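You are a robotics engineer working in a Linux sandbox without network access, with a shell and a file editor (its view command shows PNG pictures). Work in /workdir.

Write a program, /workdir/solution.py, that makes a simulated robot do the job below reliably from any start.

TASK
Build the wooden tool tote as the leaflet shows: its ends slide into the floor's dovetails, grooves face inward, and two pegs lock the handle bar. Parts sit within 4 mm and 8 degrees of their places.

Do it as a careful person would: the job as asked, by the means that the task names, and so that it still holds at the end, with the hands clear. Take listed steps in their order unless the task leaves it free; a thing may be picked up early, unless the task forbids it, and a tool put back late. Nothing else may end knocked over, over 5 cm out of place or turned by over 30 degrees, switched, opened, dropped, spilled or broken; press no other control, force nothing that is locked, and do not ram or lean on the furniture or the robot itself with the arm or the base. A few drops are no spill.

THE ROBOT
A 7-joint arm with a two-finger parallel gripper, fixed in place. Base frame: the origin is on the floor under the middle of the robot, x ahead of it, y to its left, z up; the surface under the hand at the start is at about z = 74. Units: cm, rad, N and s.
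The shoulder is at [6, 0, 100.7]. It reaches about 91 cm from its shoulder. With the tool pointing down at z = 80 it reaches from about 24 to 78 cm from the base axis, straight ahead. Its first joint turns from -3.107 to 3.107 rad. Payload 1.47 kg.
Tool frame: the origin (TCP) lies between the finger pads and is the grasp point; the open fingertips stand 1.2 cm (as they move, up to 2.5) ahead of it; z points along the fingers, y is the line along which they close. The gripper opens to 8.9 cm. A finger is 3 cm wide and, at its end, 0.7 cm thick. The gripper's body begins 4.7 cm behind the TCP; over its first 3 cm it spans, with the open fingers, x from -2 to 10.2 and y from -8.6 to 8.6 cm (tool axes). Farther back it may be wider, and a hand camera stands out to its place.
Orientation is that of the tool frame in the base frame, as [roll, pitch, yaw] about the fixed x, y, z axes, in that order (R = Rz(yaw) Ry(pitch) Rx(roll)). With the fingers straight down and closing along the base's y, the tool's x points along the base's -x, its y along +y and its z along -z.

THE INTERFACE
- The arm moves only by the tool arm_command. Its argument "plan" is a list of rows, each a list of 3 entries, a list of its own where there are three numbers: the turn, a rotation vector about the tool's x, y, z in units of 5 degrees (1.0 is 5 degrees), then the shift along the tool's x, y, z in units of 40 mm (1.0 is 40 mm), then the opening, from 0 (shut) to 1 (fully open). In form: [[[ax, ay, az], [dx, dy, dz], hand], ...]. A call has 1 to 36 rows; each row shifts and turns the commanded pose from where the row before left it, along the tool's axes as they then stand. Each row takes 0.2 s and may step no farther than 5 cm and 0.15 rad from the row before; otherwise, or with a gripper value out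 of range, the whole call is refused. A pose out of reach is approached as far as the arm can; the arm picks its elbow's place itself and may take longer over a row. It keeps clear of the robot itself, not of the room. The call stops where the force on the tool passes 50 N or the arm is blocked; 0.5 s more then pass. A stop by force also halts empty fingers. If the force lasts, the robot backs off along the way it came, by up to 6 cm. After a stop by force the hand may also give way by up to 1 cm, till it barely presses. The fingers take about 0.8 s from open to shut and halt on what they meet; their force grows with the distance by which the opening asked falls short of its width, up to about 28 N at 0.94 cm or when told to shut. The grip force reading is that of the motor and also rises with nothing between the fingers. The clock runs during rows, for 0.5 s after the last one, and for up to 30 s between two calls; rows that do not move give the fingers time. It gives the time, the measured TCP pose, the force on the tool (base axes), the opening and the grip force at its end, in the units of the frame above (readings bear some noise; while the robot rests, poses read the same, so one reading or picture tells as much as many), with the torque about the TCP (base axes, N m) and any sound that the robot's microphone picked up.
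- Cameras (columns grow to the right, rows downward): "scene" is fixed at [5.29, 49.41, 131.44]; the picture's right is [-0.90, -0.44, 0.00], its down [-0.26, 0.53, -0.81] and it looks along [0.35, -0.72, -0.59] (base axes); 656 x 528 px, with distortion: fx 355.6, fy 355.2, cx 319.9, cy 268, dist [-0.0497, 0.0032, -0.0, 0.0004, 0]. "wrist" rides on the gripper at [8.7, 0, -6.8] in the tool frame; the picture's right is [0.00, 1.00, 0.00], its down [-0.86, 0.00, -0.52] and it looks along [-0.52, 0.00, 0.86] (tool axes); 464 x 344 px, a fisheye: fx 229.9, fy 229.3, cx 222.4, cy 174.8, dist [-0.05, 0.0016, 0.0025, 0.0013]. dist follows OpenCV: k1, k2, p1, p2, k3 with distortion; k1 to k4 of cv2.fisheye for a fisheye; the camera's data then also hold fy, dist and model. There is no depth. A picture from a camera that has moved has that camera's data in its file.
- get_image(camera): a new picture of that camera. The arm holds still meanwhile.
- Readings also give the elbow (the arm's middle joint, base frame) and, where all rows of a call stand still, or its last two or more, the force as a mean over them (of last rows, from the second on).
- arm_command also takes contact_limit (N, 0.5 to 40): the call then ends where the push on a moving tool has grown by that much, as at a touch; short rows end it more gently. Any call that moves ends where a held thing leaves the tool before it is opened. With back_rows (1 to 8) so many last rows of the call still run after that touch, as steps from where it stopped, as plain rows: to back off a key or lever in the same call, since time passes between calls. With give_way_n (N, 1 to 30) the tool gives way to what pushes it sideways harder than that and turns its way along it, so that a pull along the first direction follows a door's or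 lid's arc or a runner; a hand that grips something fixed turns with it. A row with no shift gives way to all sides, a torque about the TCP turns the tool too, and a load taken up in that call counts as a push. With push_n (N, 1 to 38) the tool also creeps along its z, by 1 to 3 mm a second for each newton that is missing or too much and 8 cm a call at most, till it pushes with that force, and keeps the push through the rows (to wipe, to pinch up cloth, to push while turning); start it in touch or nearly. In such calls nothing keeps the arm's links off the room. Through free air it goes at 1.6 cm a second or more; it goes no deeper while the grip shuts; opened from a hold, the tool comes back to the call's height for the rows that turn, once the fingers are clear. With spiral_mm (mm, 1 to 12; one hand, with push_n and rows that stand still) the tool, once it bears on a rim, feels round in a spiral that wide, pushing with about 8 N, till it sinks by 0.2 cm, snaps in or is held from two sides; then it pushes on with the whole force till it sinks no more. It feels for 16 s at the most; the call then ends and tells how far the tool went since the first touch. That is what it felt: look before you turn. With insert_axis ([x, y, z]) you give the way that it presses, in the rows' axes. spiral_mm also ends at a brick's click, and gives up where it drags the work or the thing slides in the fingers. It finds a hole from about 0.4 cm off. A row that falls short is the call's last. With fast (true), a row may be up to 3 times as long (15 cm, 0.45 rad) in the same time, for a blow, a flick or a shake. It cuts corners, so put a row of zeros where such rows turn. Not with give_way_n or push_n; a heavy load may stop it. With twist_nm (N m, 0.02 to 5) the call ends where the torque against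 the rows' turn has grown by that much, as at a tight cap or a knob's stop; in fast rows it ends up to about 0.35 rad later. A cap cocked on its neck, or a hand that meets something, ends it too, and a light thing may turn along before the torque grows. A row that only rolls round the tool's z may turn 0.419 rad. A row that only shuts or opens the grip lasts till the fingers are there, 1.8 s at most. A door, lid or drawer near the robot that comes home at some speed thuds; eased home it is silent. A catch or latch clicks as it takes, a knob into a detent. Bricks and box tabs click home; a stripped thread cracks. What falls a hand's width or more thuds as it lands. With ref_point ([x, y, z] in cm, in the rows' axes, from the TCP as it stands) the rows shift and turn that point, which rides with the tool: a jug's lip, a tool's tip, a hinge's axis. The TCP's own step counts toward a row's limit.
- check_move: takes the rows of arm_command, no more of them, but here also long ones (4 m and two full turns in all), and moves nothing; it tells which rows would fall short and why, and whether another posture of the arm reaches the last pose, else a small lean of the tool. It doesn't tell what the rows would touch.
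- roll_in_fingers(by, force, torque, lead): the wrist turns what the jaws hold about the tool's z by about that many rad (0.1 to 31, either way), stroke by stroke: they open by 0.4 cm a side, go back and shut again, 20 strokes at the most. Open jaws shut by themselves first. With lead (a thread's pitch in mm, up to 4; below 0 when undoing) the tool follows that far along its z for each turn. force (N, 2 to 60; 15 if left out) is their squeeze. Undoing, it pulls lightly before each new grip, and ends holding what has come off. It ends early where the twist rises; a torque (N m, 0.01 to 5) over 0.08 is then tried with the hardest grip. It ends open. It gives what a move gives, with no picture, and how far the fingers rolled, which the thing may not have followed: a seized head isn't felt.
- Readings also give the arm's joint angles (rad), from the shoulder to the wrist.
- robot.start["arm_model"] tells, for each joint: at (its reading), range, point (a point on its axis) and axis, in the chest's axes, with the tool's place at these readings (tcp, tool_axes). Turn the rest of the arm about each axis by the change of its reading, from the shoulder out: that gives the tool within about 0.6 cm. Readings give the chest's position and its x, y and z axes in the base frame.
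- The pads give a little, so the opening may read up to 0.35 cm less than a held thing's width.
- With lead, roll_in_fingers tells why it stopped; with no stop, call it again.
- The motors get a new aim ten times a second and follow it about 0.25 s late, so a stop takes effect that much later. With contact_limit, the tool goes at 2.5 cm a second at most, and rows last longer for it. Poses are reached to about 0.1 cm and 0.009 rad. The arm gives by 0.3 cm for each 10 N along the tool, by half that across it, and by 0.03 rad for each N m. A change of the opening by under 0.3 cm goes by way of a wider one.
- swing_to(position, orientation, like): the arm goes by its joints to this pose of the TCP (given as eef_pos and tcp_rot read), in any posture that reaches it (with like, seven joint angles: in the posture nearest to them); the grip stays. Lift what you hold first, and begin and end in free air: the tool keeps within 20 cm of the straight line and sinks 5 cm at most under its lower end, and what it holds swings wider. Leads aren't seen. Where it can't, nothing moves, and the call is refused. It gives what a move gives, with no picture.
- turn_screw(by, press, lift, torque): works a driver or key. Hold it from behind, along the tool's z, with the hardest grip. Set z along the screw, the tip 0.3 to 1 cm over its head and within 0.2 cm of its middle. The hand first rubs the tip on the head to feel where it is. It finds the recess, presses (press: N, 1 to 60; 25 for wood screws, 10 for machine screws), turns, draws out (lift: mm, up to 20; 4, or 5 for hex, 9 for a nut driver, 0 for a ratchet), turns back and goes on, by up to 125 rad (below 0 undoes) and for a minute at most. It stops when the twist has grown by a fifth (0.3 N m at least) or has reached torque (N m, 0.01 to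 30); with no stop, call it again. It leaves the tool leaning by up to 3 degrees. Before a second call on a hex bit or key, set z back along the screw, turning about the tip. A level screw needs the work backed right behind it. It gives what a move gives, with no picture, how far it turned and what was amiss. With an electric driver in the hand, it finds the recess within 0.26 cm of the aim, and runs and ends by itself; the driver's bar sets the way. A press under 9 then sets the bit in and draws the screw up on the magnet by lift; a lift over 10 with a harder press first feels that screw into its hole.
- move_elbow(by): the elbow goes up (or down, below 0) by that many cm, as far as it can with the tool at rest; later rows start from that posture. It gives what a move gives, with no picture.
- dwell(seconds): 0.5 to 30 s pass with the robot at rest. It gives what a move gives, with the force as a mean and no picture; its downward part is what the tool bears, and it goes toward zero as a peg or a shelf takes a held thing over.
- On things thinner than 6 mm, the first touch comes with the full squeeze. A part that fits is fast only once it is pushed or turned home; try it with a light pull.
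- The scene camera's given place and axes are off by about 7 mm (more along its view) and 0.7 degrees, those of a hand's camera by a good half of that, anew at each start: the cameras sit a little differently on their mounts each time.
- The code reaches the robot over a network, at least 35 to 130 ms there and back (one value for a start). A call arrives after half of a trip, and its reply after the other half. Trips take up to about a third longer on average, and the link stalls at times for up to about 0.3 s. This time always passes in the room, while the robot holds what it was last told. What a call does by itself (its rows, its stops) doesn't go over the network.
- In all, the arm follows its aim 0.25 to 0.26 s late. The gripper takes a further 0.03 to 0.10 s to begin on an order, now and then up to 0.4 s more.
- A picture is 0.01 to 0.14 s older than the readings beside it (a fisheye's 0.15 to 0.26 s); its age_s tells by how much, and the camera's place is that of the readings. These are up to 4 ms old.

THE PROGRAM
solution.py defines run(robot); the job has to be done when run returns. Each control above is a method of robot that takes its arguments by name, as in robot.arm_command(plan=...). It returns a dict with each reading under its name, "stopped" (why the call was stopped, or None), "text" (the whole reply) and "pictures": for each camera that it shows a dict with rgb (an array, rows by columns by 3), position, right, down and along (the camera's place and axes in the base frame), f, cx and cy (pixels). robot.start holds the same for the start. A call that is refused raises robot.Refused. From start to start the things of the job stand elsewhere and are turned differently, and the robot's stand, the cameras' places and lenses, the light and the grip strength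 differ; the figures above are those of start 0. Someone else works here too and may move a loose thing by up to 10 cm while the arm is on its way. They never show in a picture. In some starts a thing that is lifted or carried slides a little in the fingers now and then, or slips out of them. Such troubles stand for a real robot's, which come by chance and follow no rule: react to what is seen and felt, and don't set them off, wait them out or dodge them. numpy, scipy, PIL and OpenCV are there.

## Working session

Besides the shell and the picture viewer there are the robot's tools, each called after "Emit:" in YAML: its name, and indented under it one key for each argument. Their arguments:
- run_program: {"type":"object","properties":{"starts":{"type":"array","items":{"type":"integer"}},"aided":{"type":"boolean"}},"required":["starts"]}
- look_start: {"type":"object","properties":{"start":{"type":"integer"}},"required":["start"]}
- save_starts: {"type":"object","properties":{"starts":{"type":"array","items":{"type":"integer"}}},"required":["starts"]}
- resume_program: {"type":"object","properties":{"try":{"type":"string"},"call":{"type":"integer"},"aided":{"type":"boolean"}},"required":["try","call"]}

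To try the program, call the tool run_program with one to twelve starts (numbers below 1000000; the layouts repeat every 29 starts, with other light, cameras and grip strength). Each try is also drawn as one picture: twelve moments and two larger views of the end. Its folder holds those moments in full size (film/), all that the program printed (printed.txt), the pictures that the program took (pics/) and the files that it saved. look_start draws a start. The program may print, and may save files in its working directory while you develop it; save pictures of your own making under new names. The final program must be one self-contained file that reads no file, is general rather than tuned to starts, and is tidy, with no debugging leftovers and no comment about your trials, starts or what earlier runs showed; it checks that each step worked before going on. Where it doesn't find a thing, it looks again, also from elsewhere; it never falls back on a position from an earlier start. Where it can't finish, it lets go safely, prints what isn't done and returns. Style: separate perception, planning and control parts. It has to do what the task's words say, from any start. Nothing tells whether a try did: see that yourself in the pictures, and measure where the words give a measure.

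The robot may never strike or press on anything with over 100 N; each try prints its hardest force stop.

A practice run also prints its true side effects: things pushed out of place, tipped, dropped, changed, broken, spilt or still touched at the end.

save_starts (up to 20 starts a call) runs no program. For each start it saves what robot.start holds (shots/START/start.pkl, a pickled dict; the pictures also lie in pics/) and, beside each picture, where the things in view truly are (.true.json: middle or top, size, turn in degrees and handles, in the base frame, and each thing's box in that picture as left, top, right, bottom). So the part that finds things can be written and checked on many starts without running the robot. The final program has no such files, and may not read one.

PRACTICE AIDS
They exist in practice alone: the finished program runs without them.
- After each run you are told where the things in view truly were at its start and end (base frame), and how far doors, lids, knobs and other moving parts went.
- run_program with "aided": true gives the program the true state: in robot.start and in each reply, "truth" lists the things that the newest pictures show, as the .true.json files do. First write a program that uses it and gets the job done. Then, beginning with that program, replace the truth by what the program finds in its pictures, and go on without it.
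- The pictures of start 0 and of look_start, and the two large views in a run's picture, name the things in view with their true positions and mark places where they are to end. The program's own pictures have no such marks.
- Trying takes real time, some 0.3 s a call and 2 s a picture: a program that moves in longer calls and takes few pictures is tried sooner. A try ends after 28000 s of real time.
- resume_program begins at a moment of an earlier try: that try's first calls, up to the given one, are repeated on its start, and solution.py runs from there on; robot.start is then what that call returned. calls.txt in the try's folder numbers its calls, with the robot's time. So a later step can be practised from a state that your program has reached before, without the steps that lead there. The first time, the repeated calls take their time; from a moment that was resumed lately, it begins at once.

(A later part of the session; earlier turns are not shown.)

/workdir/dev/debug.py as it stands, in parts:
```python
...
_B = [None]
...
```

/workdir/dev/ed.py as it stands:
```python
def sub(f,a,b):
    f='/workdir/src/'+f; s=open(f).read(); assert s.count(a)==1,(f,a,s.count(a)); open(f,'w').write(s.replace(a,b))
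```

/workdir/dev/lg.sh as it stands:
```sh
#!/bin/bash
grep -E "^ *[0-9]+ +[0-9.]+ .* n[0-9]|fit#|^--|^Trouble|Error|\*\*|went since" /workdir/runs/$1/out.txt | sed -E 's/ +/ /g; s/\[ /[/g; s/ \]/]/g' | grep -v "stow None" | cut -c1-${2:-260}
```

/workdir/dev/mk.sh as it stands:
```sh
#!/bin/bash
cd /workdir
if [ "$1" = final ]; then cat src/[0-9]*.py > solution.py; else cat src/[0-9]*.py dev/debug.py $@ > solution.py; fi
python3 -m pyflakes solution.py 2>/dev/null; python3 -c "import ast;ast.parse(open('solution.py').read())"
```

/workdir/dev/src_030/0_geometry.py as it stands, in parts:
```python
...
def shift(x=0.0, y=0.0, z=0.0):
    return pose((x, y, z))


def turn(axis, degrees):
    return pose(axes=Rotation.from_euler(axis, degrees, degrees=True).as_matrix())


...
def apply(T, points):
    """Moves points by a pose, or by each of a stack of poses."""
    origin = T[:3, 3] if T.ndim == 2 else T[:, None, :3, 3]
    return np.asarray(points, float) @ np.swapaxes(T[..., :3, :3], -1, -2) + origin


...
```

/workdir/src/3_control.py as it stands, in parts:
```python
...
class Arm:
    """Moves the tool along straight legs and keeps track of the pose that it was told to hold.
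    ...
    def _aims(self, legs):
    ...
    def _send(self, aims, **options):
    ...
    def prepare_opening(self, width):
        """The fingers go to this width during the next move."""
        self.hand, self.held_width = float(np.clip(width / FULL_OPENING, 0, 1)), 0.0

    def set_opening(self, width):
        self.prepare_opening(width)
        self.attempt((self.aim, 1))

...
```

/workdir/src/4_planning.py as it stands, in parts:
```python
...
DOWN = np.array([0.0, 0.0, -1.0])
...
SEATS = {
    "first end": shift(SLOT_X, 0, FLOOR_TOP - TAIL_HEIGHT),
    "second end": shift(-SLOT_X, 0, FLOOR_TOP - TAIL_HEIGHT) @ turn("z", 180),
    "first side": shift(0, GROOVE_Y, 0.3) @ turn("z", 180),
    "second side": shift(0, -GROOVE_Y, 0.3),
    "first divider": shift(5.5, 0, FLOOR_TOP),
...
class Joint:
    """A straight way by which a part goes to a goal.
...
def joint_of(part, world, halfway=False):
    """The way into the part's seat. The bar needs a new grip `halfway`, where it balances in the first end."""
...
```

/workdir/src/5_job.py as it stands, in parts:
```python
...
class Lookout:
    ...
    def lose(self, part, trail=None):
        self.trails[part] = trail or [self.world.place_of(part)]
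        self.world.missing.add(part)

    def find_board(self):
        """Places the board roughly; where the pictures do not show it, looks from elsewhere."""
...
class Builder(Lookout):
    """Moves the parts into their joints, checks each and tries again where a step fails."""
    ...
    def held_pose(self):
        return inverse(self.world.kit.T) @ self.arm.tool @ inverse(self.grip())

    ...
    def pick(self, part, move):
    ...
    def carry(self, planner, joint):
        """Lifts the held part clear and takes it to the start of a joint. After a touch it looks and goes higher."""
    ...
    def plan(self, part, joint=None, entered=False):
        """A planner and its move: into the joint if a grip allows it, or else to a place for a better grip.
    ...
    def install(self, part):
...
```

```bash
cd /workdir; dev/lg.sh 032_start190 220 | head -42
```

```text
 3 90.2 find_board<build n6 at [34.99 -5.26 31.85] e[-0.07 -0.08 0.05 | -2 -4 0] F [0.7 0.2 -0.7] M [0.01 0. -0.01] w 1.20 
 fit#1 build kit[0.53 -0.51 -0.37 | 0 1 -3] floor s0.78 fit s0.76 LOW first end 0.31 -32 LOW handle bar 0.35 -40
 4 92.4 swing<find_board n0 at [-0.08 0.04 32.19] e[-10.71 9.43 0.00 | -0 1 -0] F [-0.6 -0.5 -0.8] M [0.01 0.02 -0.01] w 1.20 
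 5 94.0 survey<find_board n5 at [0.04 0.04 25.03] e[0.04 0.04 0.03 | -2 2 3] F [-0.2 0.4 -0.2] M [-0.02 0.04 0.01] w 1.20 
 fit#3 find_board kit[0.34 0.19 0.21 | -0 -1 6] floor s0.70 fit s0.85 LOW first end 0.13 -156 LOW handle bar 0.02 -329
 7 96.4 survey<find_board n8 at [-20.03 0.05 20.91] e[-0.03 0.05 -0.09 | -0 -2 2] F [-0.1 -0.6 0.2] M [-0.05 0.03 0.] w 2.99 
 fit#5 find_board kit[0.02 -0.31 0.10 | -0 -1 -3] floor s0.83 fit s0.87 LOW first end 0.14 -258 LOW handle bar 0.04 -561
 9 99.9 survey<find_board n13 at [-9.96 -2.02 19.5] e[0.04 -0.02 0.00 | -1 -2 -1] F [-0.1 1.7 -0.1] M [-0.01 0.01 -0.01] w 2.99 
 fit#7 find_board kit[0.06 0.19 -0.05 | 0 1 -1] floor s0.84 fit s0.88 LOW first end 0.13 -390 LOW handle bar 0.06 -740
 11 102.4 survey<find_board n8 at [3.93 -0. 8.96] e[-0.07 -0.00 -0.04 | 1 1 -2] F [-0.5 -0.3 -0.2] M [0.02 0.04 -0.01] w 2.99 
 fit#9 find_board kit[-0.00 -0.00 -0.03 | 1 -1 -0] floor s0.89 fit s0.89 LOW first end 0.14 -407 LOW handle bar 0.05 -1045
 13 106.2 survey<find_board n14 at [3.93 0.05 9.09] e[-0.07 0.05 0.09 | -2 5 -0] F [0.4 -0.5 -0.2] M [-0.03 0.01 0.] w 2.99 
 fit#11 find_board kit[0.02 -0.02 0.15 | -1 1 1] floor s0.90 fit s0.87 LOW first end 0.16 -447 LOW handle bar 0.06 -1038
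 15 110.1 survey<find_board n14 at [2.03 0.03 9.01] e[0.03 0.03 0.01 | -1 4 3] F [-0.2 0.3 0.2] M [-0.02 -0.04 -0.01] w 2.99 
 fit#13 find_board kit[-0.00 0.00 0.02 | 0 0 0] floor s0.90 fit s0.87 LOW first end 0.16 -444 LOW handle bar 0.06 -1325
 17 114.0 survey<find_board n14 at [21.97 -2.01 19.5] e[-0.03 -0.01 0.00 | 3 -1 5] F [1. 0.1 1.2] M [0.02 -0.02 0.03] w 2.99 
 fit#15 find_board kit[0.00 0.00 -0.00 | 0 1 0] floor s0.91 fit s0.87 LOW first end 0.16 -455 LOW handle bar 0.07 -1452
 fit#16 find_board kit[-0.00 0.00 0.00 | -1 0 0] floor s0.96 fit s0.92 LOW first end 0.19 -389 LOW handle bar 0.23 -804
 fit#17 find_board kit[-0.00 0.01 -0.03 | -0 -0 -0] floor s0.97 fit s0.93 LOW first end 0.19 -391 LOW handle bar 0.27 -761
 fit#19 find_board kit[0.00 0.00 0.00 | 0 0 0] floor s0.94 fit s0.91 LOW first end 0.33 -28 LOW handle bar 0.50 -21
 fit#20 find_board kit[0.00 0.00 0.00 | 0 0 0] floor s0.94 fit s0.91 LOW first end 0.33 -29
** search#21 first end False mid [4.708 13.421 7.018] up [0.182 0.983 0.034] head 89 s0.36 b-439 21s
** search#22 handle bar True mid [10.613 14.809 1.] up [0. -0. 1.] head -180 s0.94 b360 26s
 21 150.2 hover<look_from n14 at [-9.05 -9.09 23.08] e[-0.05 0.06 0.08 | 0 -1 3] F [-0.8 -0.1 -0.] M [0.01 -0. -0.01] w 2.99 
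 24 153.5 hover<look_from n11 at [-20.05 -14.15 23.11] e[-0.04 0.01 0.11 | -2 3 1] F [0.3 -0.4 0.4] M [0.02 0.01 0.03] w 2.99 
 27 156.8 hover<look_from n11 at [-30.99 -9.09 22.99] e[0.01 0.06 -0.01 | -5 -2 -5] F [0.1 0.2 -0.1] M [-0.02 0. 0.02] w 2.99 
 fit#26 take_stock kit[-0.01 0.01 -0.01 | 0 -0 0] floor s0.95 fit s0.95
** search#27 first end False mid [15.492 9.064 9.25] up [-0.516 -0.568 0.641] head -93 s0.46 b-15 9s
 30 169.8 hover<look_from n11 at [-23.94 -8.06 27.05] e[0.06 -0.06 0.05 | 6 1 0] F [0.4 -0.3 0.] M [-0.02 -0.04 0.01] w 2.99 
 33 172.2 hover<look_from n9 at [0.05 -7.98 26.96] e[0.05 0.02 -0.04 | -4 3 4] F [-0.1 0. 0.1] M [0.03 -0.04 -0.01] w 2.99 
 36 174.7 hover<look_from n9 at [24.06 -8.06 27.01] e[0.06 -0.06 0.01 | 1 1 -2] F [0.3 -0.4 0.8] M [-0.01 -0.02 0.] w 2.99 
 fit#31 take_stock kit[0.00 -0.00 0.00 | -0 -1 -0] floor s0.96 fit s0.95
** search#32 first end True mid [23.614 -11.692 9.244] up [-0.314 -0.751 -0.581] head 90 s0.76 b35 16s
** choose first end exact None checks 4 1.5s
** choose first end stow w1.2 (20.0 -11.7 9.4 f193 t23,65) -> (-20.0 -9.3 10.1 f90 t-0,-60) checks 1 0.4s
 43 202.3 hover<approach n26 at [14.42 -11.03 11.54] e[-0.01 -0.03 0.01 | 4 -2 -2] F [0. -0.2 0.5] M [0.02 -0. -0.] w 2.46 
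 fit#34 inspect kit[-0.03 -0.04 -0.02 | 0 0 0] first end [17.69 -10.25 12.34 |-1892 -1612 1140] s0.15 b-107 floor s0.85 fit s0.85 LOW first end 0.15 -107
Trouble with the first end: it is not where it should be.
 46 206.8 hover<look_from n18 at [34.46 -11.95 22.93] e[-0.01 0.05 -0.07 | -1 2 0] F [-0.1 0.2 0.5] M [-0.07 -0.02 -0.03] w 2.46 
 49 209.6 hover<look_from n11 at [23.46 -16.92 23.07] e[-0.01 0.08 0.07 | -2 -3 -2] F [-0.7 0.5 -0.5] M [0.03 -0.02 0.02] w 2.46 
 52 212.5 hover<look_from n11 at [12.43 -12. 23.01] e[-0.04 0.00 0.01 | -1 -2 -4] F [-0.1 0.2 -0.3] M [-0.01 0.01 0.01] w 2.46 
 fit#38 take_stock kit[0.01 -0.01 0.01 | 0 0 1] floor s0.96 fit s0.92
```

View /workdir/runs/032_start190/film.png

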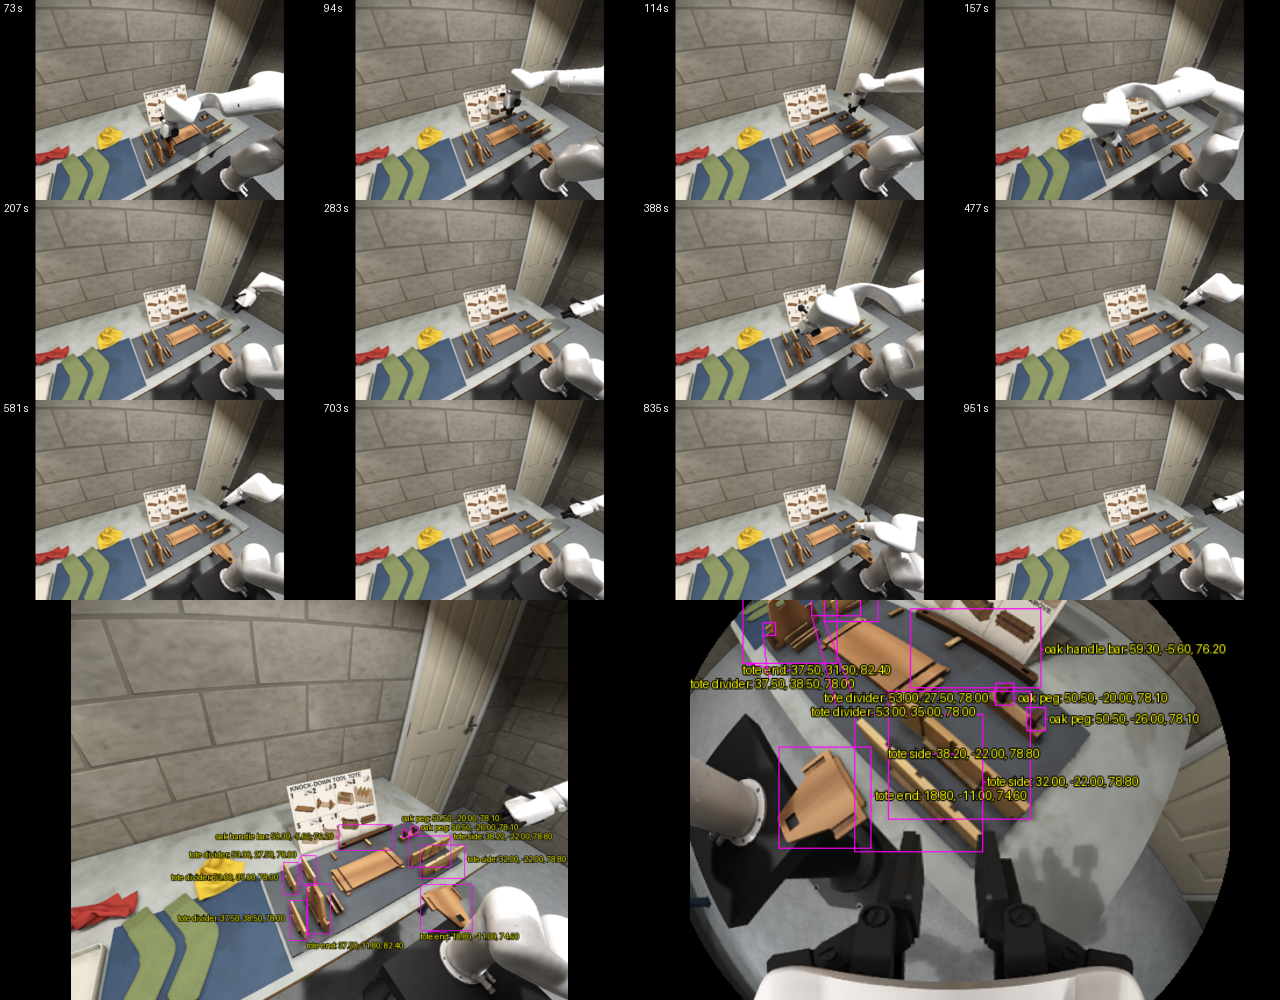

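Emit:
resume_program:
  try: "030_start190"
  call: 33

```text
start 190: the program ran to its end; ended at 848 s after 272 calls; force stops 0; side effects: none; picture: runs/033_start190/film.png
truly, at the start (base frame, cm): tote end middle [37.5, 25.0, 82.4], turned -90.0 degrees; tote side middle [32.0, -22.0, 78.8], turned -90.0 degrees; oak peg middle [50.5, -20.0, 78.1], turned -90.0 degrees; tote end middle [37.5, 31.8, 82.4], turned 90.0 degrees; tote side middle [38.2, -22.0, 78.8], turned 90.0 degrees; oak peg middle [50.5, -26.0, 78.1], turned -90.0 degrees; tote divider middle [37.5, 38.5, 78.0], turned -90.0 degrees; tote divider middle [53.0, 27.5, 78.0], turned -90.0 degrees; tote divider middle [53.0, 35.0, 78.0], turned -90.0 degrees; oak handle bar middle [59.3, -5.6, 76.2], turned 90.0 degrees; tote floor middle [44.5, 5.0, 76.1], turned -90.0 degrees; tote board middle [44.5, 5.0, 75.8], turned -90.0 degrees; tote leaflet middle [72.8, 4.0, 87.3], turned -93.0 degrees
truly, at the end (base frame, cm): tote end middle [44.7, -6.6, 83.4], turned -90.0 degrees; tote side middle [38.8, 5.0, 79.1], turned -89.0 degrees; oak peg middle [44.6, -7.9, 88.2], turned -90.0 degrees; tote end middle [44.3, 16.5, 83.4], turned 91.0 degrees; tote side middle [50.2, 5.0, 79.1], turned 91.0 degrees; oak peg middle [44.3, 17.8, 88.2], turned -90.0 degrees; tote divider middle [44.5, 10.5, 79.8], turned -90.0 degrees; tote divider middle [44.6, -0.6, 79.8], turned -90.0 degrees; tote divider middle [44.6, 4.9, 79.8], turned -90.0 degrees; oak handle bar middle [44.5, 5.0, 87.9], turned 91.0 degrees; tote floor middle [44.5, 5.0, 76.1], turned -90.0 degrees; tote board middle [44.5, 5.0, 75.8], turned -90.0 degrees; tote leaflet middle [72.8, 4.0, 87.3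], turned -93.0 degrees
** search#21 first end True mid [  3.223 -10.153   7.248] up [-0. -0.  1.] head -71 s0.87 b433  19s
** search#22 handle bar True mid [10.613 14.808  1.   ] up [-0.  0.  1.] head 0 s0.95 b363  23s
Trouble with the first divider: it slipped in the fingers.
** search#77 first divider True mid [-22.542   8.69    2.835] up [ 0. -0. -1.] head 0 s0.94 b118  8s
The tote is built.
```

```bash
cd /workdir/dev; cat > topple.py <<'E'

def _build(self):
    w, arm = self.world, self.arm
    self.find_board()
    rng = np.random.default_rng(int(abs(w.kit.T[0, 3] * 1000)) % 9973)
    part = w.parts['first end']
    planner, move = self.plan(part, joint_of(part, w))
    self.pick(part, move)
    x, y, yaw, tilt = rng.uniform(-8, 8), rng.uniform(-8.5, -6.5), rng.uniform(-25, 25), rng.choice((-14, 14))
    goal = shift(x, y, 3.2) @ turn('z', yaw) @ turn('y', tilt)
    print('** search topple', x, y, yaw, tilt)
    self.carry(planner, Joint(goal, DOWN, ()))
    arm.set_opening(8); time.sleep(1.5)
    part.T, part.parent, self.held = self.held_pose(), w.kit, None
    arm.move((shift(z=10) @ arm.aim, 2)); arm.set_opening(3)
    self.lose(part)
    try: self.install(part)
    except Trouble as t: print('Giving up', t)
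    return []
Builder.build = _build
E
./mk.sh dev/topple.py
```

```text
(no output)
```

Emit:
run_program:
  starts: [1,2,3,4]
  aided: true

```text
start 1: the program ran to its end; ended at 222 s after 83 calls; force stops 0; side effects: none; picture: runs/034_start1/film.png
truly, at the start (base frame, cm): tote end middle [23.0, 44.2, 82.4], turned -45.0 degrees; tote side middle [52.3, 7.1, 78.8], turned -45.0 degrees; oak peg middle [64.0, 21.6, 78.1], turned -45.0 degrees; tote end middle [18.2, 49.0, 82.4], turned 135.0 degrees; tote side middle [56.7, 11.5, 78.8], turned 135.0 degrees; oak peg middle [68.2, 17.3, 78.1], turned -45.0 degrees; tote divider middle [13.4, 53.7, 78.0], turned -45.0 degrees; tote divider middle [32.2, 56.9, 78.0], turned -45.0 degrees; tote divider middle [26.9, 62.2, 78.0], turned -45.0 degrees; oak handle bar middle [50.4, 43.3, 77.4], turned -45.0 degrees; tote floor middle [42.1, 35.0, 76.1], turned -45.0 degrees
truly, at the end (base frame, cm): tote end middle [50.2, 26.8, 83.4], turned -45.0 degrees; tote side middle [52.3, 7.1, 78.8], turned -45.0 degrees; oak peg middle [64.0, 21.6, 78.1], turned -45.0 degrees; tote end middle [18.2, 49.0, 82.4], turned 135.0 degrees; tote side middle [56.7, 11.5, 78.8], turned 135.0 degrees; oak peg middle [68.2, 17.3, 78.1], turned -45.0 degrees; tote divider middle [13.4, 53.7, 78.0], turned -45.0 degrees; tote divider middle [32.2, 56.9, 78.0], turned -45.0 degrees; tote divider middle [26.9, 62.2, 78.0], turned -45.0 degrees; oak handle bar middle [50.4, 43.3, 77.4], turned -45.0 degrees; tote floor middle [42.1, 35.0, 76.1], turned -45.0 degrees; tote board middle [42.1, 35.0, 75.8], turned -45.0 degrees; tote leaflet middle [63.5, 52.2, 87.3], turned -47.0 degrees
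** search topple 2.041638993142749 -6.714929757807292 13.770096644027248 -14
** search#27 first end True mid [-6.564 -9.239  1.626] up [ 0.984  0.175 -0.039] head -90 s0.90 b214  9s
The tote is built.

start 2: the program ran to its end; ended at 231 s after 91 calls; force stops 0; side effects: none; picture: runs/034_start2/film.png
truly, at the start (base frame, cm): tote end middle [19.4, 47.7, 82.4], turned -45.0 degrees; tote side middle [48.8, 10.6, 78.8], turned -45.0 degrees; oak peg middle [60.5, 25.1, 78.1], turned -45.0 degrees; tote end middle [14.6, 52.5, 82.4], turned 135.0 degrees; tote side middle [53.2, 15.0, 78.8], turned 135.0 degrees; oak peg middle [64.7, 20.9, 78.1], turned -45.0 degrees; tote divider middle [9.9, 57.3, 78.0], turned -45.0 degrees; tote divider middle [28.6, 60.5, 78.0], turned -45.0 degrees; tote divider middle [23.3, 65.8, 78.0], turned -45.0 degrees; oak handle bar middle [46.9, 46.9, 77.4], turned -45.0 degrees; tote floor middle [38.5, 38.5, 76.1], turned -45.0 degrees; tote board middle [38.5, 38.5, 75.8], turned -45.0 degrees; tote leaflet middle [53.9, 65.9, 87.3], turned -55.0 degrees
truly, at the end (base frame, cm): tote end middle [46.6, 30.4, 83.4], turned -45.0 degrees; tote side middle [48.8, 10.6, 78.8], turned -45.0 degrees; oak peg middle [60.5, 25.1, 78.1], turned -45.0 degrees; tote end middle [14.6, 52.5, 82.4], turned 135.0 degrees; tote side middle [53.2, 15.0, 78.8], turned 135.0 degrees; oak peg middle [64.7, 20.9, 78.1], turned -45.0 degrees; tote divider middle [9.9, 57.3, 78.0], turned -45.0 degrees; tote divider middle [28.6, 60.5, 78.0], turned -45.0 degrees; tote divider middle [23.3, 65.8, 78.0], turned -45.0 degrees; oak handle bar middle [46.9, 46.9, 77.4], turned -45.0 degrees; tote floor middle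 [38.5, 38.5, 76.1], turned -45.0 degrees; tote board middle [38.5, 38.5, 75.8], turned -45.0 degrees; tote leaflet middle [53.9, 65.9, 87.3], turned -55.0 degrees
** search topple -7.741406376609023 -7.795587138169785 19.39148383711506 14
** search#27 first end True mid [ 0.346 -7.507  2.057] up [-0.981  0.196  0.007] head 95 s0.95 b347  9s
The tote is built.

start 3: the program ran to its end; ended at 240 s after 112 calls; force stops 0; side effects: none; picture: runs/034_start3/film.png
truly, at the start (base frame, cm): tote end middle [37.5, 30.0, 82.4], turned -90.0 degrees; tote side middle [32.0, -17.0, 78.8], turned -90.0 degrees; oak peg middle [50.5, -15.0, 78.1], turned -90.0 degrees; tote end middle [37.5, 36.8, 82.4], turned 90.0 degrees; tote side middle [38.2, -17.0, 78.8], turned 90.0 degrees; oak peg middle [50.5, -21.0, 78.1], turned -90.0 degrees; tote divider middle [37.5, 43.5, 78.0], turned -90.0 degrees; tote divider middle [53.0, 32.5, 78.0], turned -90.0 degrees; tote divider middle [53.0, 40.0, 78.0], turned -90.0 degrees; oak handle bar middle [56.3, 10.0, 77.4], turned -90.0 degrees; tote floor middle [44.5, 10.0, 76.1], turned -90.0 degrees; tote board middle [44.5, 10.0, 75.8], turned -90.0 degrees; tote leaflet middle [74.5, 6.2, 87.3], turned -93.0 degrees
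truly, at the end (base frame, cm): tote end middle [44.5, -1.4, 83.4], turned -90.0 degrees; tote side middle [32.0, -17.0, 78.8], turned -90.0 degrees; oak peg middle [50.5, -15.0, 78.1], turned -90.0 degrees; tote end middle [37.5, 36.8, 82.4], turned 90.0 degrees; tote side middle [38.2, -17.0, 78.8], turned 90.0 degrees; oak peg middle [50.5, -21.0, 78.1], turned -90.0 degrees; tote divider middle [37.5, 43.5, 78.0], turned -90.0 degrees; tote divider middle [53.0, 32.5, 78.0], turned -90.0 degrees; tote divider middle [53.0, 40.0, 78.0], turned -90.0 degrees; oak handle bar middle [56.3, 10.0, 77.4], turned -90.0 degrees; tote floor middle [44.5, 10.0, 76.1], turned -90.0 degrees; tote board middle [44.5, 10.0, 75.8], turned -90.0 degrees; tote leaflet middle [74.5, 6.2, 87.3], turned -93.0 degrees
** search topple 1.6480733569221027 -8.024445520411378 17.440491370062368 -14
** search#27 first end True mid [ -6.514 -14.558   0.599] up [ 1. -0. -0.] head -162 s0.96 b241  9s
The tote is built.

start 4: the program ran to its end; ended at 203 s after 77 calls; force stops 0; side effects: none; picture: runs/034_start4/film.png
truly, at the start (base frame, cm): tote end middle [15.9, 58.3, 82.4], turned -45.0 degrees; tote side middle [45.3, 21.2, 78.8], turned -45.0 degrees; oak peg middle [56.9, 35.7, 78.1], turned -45.0 degrees; tote end middle [11.1, 63.1, 82.4], turned 135.0 degrees; tote side middle [49.6, 25.6, 78.8], turned 135.0 degrees; oak peg middle [61.2, 31.5, 78.1], turned -45.0 degrees; tote divider middle [6.4, 67.9, 78.0], turned -45.0 degrees; tote divider middle [25.1, 71.1, 78.0], turned -45.0 degrees; tote divider middle [19.8, 76.4, 78.0], turned -45.0 degrees; oak handle bar middle [43.3, 57.5, 77.4], turned -45.0 degrees; tote floor middle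 [35.0, 49.1, 76.1], turned -45.0 degrees; tote board middle [35.0, 49.1, 75.8], turned -45.0 degrees
truly, at the end (base frame, cm): tote end middle [43.3, 41.1, 83.4], turned -45.0 degrees; tote side middle [45.3, 21.2, 78.8], turned -45.0 degrees; oak peg middle [56.9, 35.7, 78.1], turned -45.0 degrees; tote end middle [11.1, 63.1, 82.4], turned 135.0 degrees; tote side middle [49.6, 25.6, 78.8], turned 135.0 degrees; oak peg middle [61.2, 31.5, 78.1], turned -45.0 degrees; tote divider middle [6.4, 67.9, 78.0], turned -45.0 degrees; tote divider middle [25.1, 71.1, 78.0], turned -45.0 degrees; tote divider middle [19.8, 76.4, 78.0], turned -45.0 degrees; oak handle bar middle [43.3, 57.5, 77.4], turned -45.0 degrees; tote floor middle [35.0, 49.1, 76.1], turned -45.0 degrees; tote board middle [35.0, 49.1, 75.8], turned -45.0 degrees; tote leaflet middle [57.7, 65.9, 87.3], turned -42.0 degrees
** search topple 7.224808856281339 -7.311179699350725 3.9302543886691836 -14
** search#27 first end True mid [-1.516 -9.346  1.625] up [ 0.984  0.172 -0.038] head -90 s0.91 b239  9s
The tote is built.
```

```bash
cd /workdir; dev/lg.sh 034_start3 210 | sed -n '/search#27/,$p' | grep -v "hover<look_from" | head -40; dev/lg.sh 034_start2 210 | sed -n '/search#27/,$p' | grep -E "\*\*|fit#|TOUCH" | head -30
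```

```text
** search#27 first end True mid [-6.514 -14.558 0.599] up [1. -0. -0.] head -162 s0.96 b241 9s
** choose first end exact None checks 0 0.1s
** choose first end stow w5.7 (-0.2 -18.8 1.6 f119 t-0,0) -> (-19.0 -7.0 13.7 f-0 t0,90) checks 18 4.5s
 58 92.1 hover<approach n23 at [-0.24 -18.93 4.46] e[-0.01 -0.18 -0.10 | -0 -3 -3] F [-0. -0.3 -0.4] M [0.02 -0.02 -0.03] w 6.99 
 fit#29 inspect kit[0.14 0.09 0.02 | -0 0 0] first end [-11.79 -11.09 -0.30 | 393 -1535 393] s0.96 b186 floor s0.92 fit s0.15
 60 95.1 pick<stow n11 at [-0.38 -18.77 1.67] e[-0.03 -0.00 0.11 | -0 -3 -5] F [-0.1 0.7 0.] M [0.03 0.02 0.04] w 6.99 co=5 
 61 96.8 set_opening<grip n1 at [-0.38 -18.77 1.68] e[-0.03 -0.00 0.12 | -2 -2 4] F [0.9 0. -0.9] M [0. -0.03 0.03] w 5.68 
 62 99.7 carry<stow n11 at [-0.39 -18.77 5.9] e[-0.03 -0.01 0.09 | -2 -4 4] F [-0. -0.5 -0.9] M [-0.07 -0.04 0.03] w 5.68 co=8 
 63 111.9 carry<stow n36 at [-2.81 -6.93 17.38] e[0.02 0.07 -0.01 | -4 -1 6] F [0.9 -0.6 -1.] M [-0.08 -0.06 -0.02] w 5.68 co=4 
 64 119.7 carry<stow n36 at [-14.11 -6.84 17.47] e[0.07 0.16 0.08 | 1 1 0] F [0.3 0.3 -1.9] M [-0.03 0.02 -0.02] w 5.68 co=4 
 65 123.5 carry<stow n16 at [-18.87 -6.85 17.41] e[0.04 0.15 0.02 | -1 -7 3] F [0.6 0.1 -0.3] M [-0.05 0.01 -0.01] w 5.68 co=4 
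 66 125.5 carry<stow n7 at [-18.94 -6.91 16.92] e[-0.03 0.09 0.03 | -4 1 2] F [-0. -0.2 -1.3] M [-0.03 -0. 0.03] w 5.68 co=4 
 fit#32 check_hold kit[-0.14 -0.11 -0.01 | -0 0 -0] grip[-0.04 0.03 0.11 | -0 4 0] first end [0.14 -3.63 10.28 |-1576 -3 1] s0.98 b224 floor s0.15 fit s0.88 LOW first side 0.31 -7 LOW second peg 0.05 -11
 ** slide first end no truth off [0. 0.08 0.02] foot/top [0.02 0.08]
 69 131.3 slide<stow n24 at [-18.97 -6.89 13.67] e[-0.04 0.08 0.02 | 3 3 3] F [0.1 0.4 -0.7] M [-0.05 -0.01 -0.04] w 5.68 co=4.0 
 70 133.3 let_go<stow n6 at [-15.93 -6.81 13.58] e[-0.00 0.15 -0.06 | 3 2 2] F [1.1 -0.4 0.8] M [0.01 -0. -0.] w 7.01 
 fit#34 inspect kit[-0.05 0.04 0.03 | 0 0 1] first end [0.05 -3.68 6.90 |-1570 -5 5] s0.97 b183 floor s0.00 fit s0.84
** choose first end exact None checks 7 3.3s
** choose first end stow w1.2 (-20.0 0.5 8.7 f90 t0,45) -> (-20.0 -8.8 11.3 f90 t-0,-45) checks 1 0.3s
 80 142.7 hover<approach n23 at [-19.99 0.48 15.8] e[0.03 -0.07 0.09 | 0 -4 -3] F [0.1 0. -0.7] M [0.01 -0.01 -0.03] w 2.51 
 fit#36 inspect kit[0.06 -0.06 -0.03 | -0 -0 -2] first end [-0.05 -3.89 6.90 |-1570 -1 1] s0.98 b91 floor s0.97 fit s0.96
 82 147.3 pick<stow n19 at [-20.1 0.34 8.73] e[-0.05 0.00 0.02 | 0 -5 6] F [-0.1 0.1 -0.1] M [0.03 0. -0.] w 2.51 co=5 
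 83 148.3 set_opening<grip n1 at [-20.11 0.34 8.73] e[-0.06 0.00 0.02 | 0 -3 4] F [1.4 0.6 -0.3] M [0.02 0. -0.] w 1.22 
 84 151.5 carry<stow n12 at [-20.02 0.37 13.44] e[0.03 0.04 -0.02 | 2 -3 4] F [0.7 -0.5 -1.7] M [0.04 0.01 0.01] w 1.22 co=8 
 85 160.2 carry<stow n36 at [-20.04 0.29 18.49] e[0.01 -0.05 0.03 | 2 -4 3] F [-0.3 0.2 -1.7] M [-0.01 0.04 0.] w 1.22 co=4 
 86 167.5 carry<stow n23 at [-19.96 -8.83 15.98] e[0.04 -0.00 -0.05 | -0 0 3] F [-0.9 0.4 -2.] M [-0.01 -0.01 0.] w 1.22 co=4 
 87 169.8 carry<stow n9 at [-20.07 -8.78 14.52] e[-0.07 0.05 -0.01 | -0 0 3] F [1.2 -0.3 -1.9] M [-0.02 -0.02 -0.05] w 1.22 co=4 
 fit#39 check_hold kit[-0.00 0.05 0.01 | 0 0 2] grip[0.05 0.02 0.01 | 0 0 0] first end [-0.06 0.03 3.31 | -0 -2 1] s0.91 b87 floor s0.94 fit s0.91 LOW second side 0.12 -38
 ** refit first end [0.09 0.00 -0.17 | 1 2 1] s0.95 b106 2.5s
 ** slide first end no truth off [-0.04 -0.06 0.3] foot/top [0.25 0.24]
 90 178.3 slide<stow n24 at [-20.07 -8.86 11.36] e[-0.05 -0.02 0.06 | 0 1 3] F [-0.3 -0.7 -1.1] M [-0.03 -0.01 0.03] w 1.22 co=4.0 
 91 180.9 let_go<stow n9 at [-20.1 -13.92 16.24] e[-0.10 -0.12 -0.01 | 0 1 3] F [0. 0.1 0.] M [0.02 0.01 -0.] w 2.44 
 fit#41 inspect kit[-0.01 0.01 -0.00 | 0 -0 -0] first end [-0.01 -0.08 0.00 | -0 0 1] s0.87 b45 floor s0.94 fit s0.94
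** choose first end exact w1.2 (-20.0 -7.1 11.6 f90 t-0,0) -> (11.5 0.0 12.6 f90 t-0,-0) checks 1 0.4s
 94 184.7 hover<approach n12 at [-19.87 -7.09 18.62] e[0.13 -0.01 0.01 | -1 -0 -2] F [0.3 -0.1 0.5] M [0.01 -0.01 0.02] w 2.44 
 fit#43 inspect kit[0.01 -0.05 -0.00 | -0 -0 -1] first end [-0.02 -0.10 0.00 | 0 0 4] s0.91 b64 floor s0.97 fit s0.94
 96 189.3 pick<advance n19 at [-20. -7.06 11.62] e[-0.00 0.04 0.01 | -1 -2 4] F [0.2 0.5 0.4] M [0. -0.01 0.01] w 2.44 co=5 
 97 190.5 set_opening<grip n1 at [-20. -7.07 11.61] e[-0.00 0.03 0.00 | -1 -0 4] F [-1. 0.6 0.6] M [-0.01 0.04 0.03] w 1.20 
 98 193.8 carry<advance n13 at [-20. -7.07 16.72] e[-0.00 0.02 0.11 | -1 -2 4] F [-0. -0.2 -0.8] M [-0. 0.01 -0.02] w 1.20 co=8 
 99 208.1 carry<advance n36 at [5.94 0.15 16.65] e[-0.07 0.15 0.04 | 2 -0 -1] F [-0.2 -0.3 -0.8] M [0.03 0.03 0.01] w 1.20 co=4 
** search#27 first end True mid [0.346 -7.507 2.057] up [-0.981 0.196 0.007] head 95 s0.95 b347 9s
** choose first end exact None checks 0 0.2s
** choose first end stow w5.7 (-3.9 -1.5 4.7 f97 t-0,34) -> (-18.7 -7.0 13.9 f180 t-0,-45) checks 1 0.2s
 fit#29 inspect kit[-0.01 -0.01 0.04 | -0 0 0] first end [13.16 -1.41 1.83 | 47 1559 229] s0.91 b132 floor s0.99 fit s0.88
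 fit#32 check_hold kit[-0.00 -0.02 -0.00 | -0 -0 0] grip[-0.04 -0.01 0.21 | -1 -5 2] first end [-0.07 -3.82 9.98 | 4 2217 2220] s0.97 b96 floor s0.94 fit s0.95
 ** slide first end no truth off [-0.04 0.15 0.07] foot/top [-0.02 0.27]
 fit#34 inspect kit[-0.06 0.02 0.01 | -0 0 1] first end [0.03 -3.57 6.90 | 3 -2220 -2220] s0.89 b57 floor s0.89 fit s0.94
** choose first end exact None checks 0 0.2s
** choose first end stow w1.2 (-20.0 0.1 8.2 f90 t-0,15) -> (-20.0 -8.3 10.7 f90 t0,-75) checks 1 0.3s
 fit#36 inspect kit[0.06 0.01 -0.01 | -0 -0 -1] first end [0.02 -3.74 6.90 | 2 -2221 -2220] s0.96 b83 floor s0.97 fit s0.96
 fit#39 check_hold kit[-0.01 0.07 -0.00 | 0 0 0] grip[0.06 -0.00 -0.05 | -0 2 0] first end [-0.04 -0.04 3.20 | 5 2 -3140] s0.95 b83 floor s0.97 fit s0.93
 ** slide first end no truth off [0. -0.14 0.21] foot/top [0.17 0.16]
 fit#41 inspect kit[-0.01 -0.03 0.03 | 0 0 -0] first end [-0.01 0.06 -0.00 | 0 -0 3138] s0.90 b60 floor s0.97 fit s0.94
** choose first end exact w1.2 (-20.0 -6.9 11.6 f270 t-0,0) -> (11.5 0.0 12.6 f90 t0,-0) checks 1 0.3s
 fit#43 inspect kit[0.05 -0.11 -0.01 | -0 -0 -1] first end [-0.04 0.10 -0.00 | -0 0 -3140] s0.93 b64 floor s0.97 fit s0.94
 fit#46 check_hold kit[-0.03 0.09 -0.02 | 0 0 0] grip[0.02 0.00 0.08 | -0 5 0] first end [0.07 -10.68 1.51 | 2 4 6] s0.94 b120 floor s0.97 fit s0.93
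 ** refit first end [-0.01 -0.00 0.16 | -1 -6 0] s0.96 b131 2.7s
 ** slide first end no truth off [-0.04 -0.06 -0.01] foot/top [0.05 0.03]
 fit#48 fit_end kit[0.01 0.00 -0.01 | 0 0 -1] grip[0.01 0.00 0.10 | 0 4 -0] first end [0.03 -0.30 0.01 | -0 4 -2] s0.91 b81 floor s0.95 fit s0.92
 fit#51 inspect kit[-0.01 0.01 -0.00 | 0 0 1] first end [0.01 -0.07 0.00 | 7 -1 0] s0.96 b115 floor s0.96 fit s0.94
```

```bash
cd /workdir/dev; python3 -c "
from ed import sub
sub('5_job.py','itertools.islice(moves, 25)','itertools.islice(moves, 60)')"; cat > drops.py <<'E'

_attempt = Arm.attempt
_D = {}
def _att(self, *legs, **o):
    b = _B[0]
    if not _D:
        _D['rng'] = np.random.default_rng(int(abs(self.robot.start['ft_force'][0] * 1000 + self.robot.start['eef_pos'][0] * 1e5)) + SEED)
        p = np.array(WEIGHTS, float)
        _D['todo'] = set(_D['rng'].choice(list(SEATS), COUNT, replace=False, p=p / p.sum()))
    if sys._getframe(1).f_code.co_name == 'carry' and o.get('contact_limit') == 4 and len(legs) > 3 and b.held.name in _D['todo']:
        _D['todo'].discard(b.held.name)
        aims = self._aims(legs); k = int(_D['rng'].integers(1, len(aims) - 1)); aims = aims[:k + 1]
        for i in range(0, len(aims) - 1, 36): self._send(aims[i:i + 37], **o)
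        print('** search DROP', b.held.name, np.round(apply(b.held_pose(), b.held.shape.middle), 1))
        width = self.held_width; self.prepare_opening(width + 0.7); self._send([self.aim] * 9)
        self.hand, self.held_width = 0.0, width; self._send([self.aim] * 2)
        return False
    return _attempt(self, *legs, **o)
Arm.attempt = _att
SEED, COUNT, WEIGHTS = 1, 3, (2, 2, 2, 2, 1, 1, 1, 3, 1, 1)
E
./mk.sh dev/drops.py
```

```text
(no output)
```

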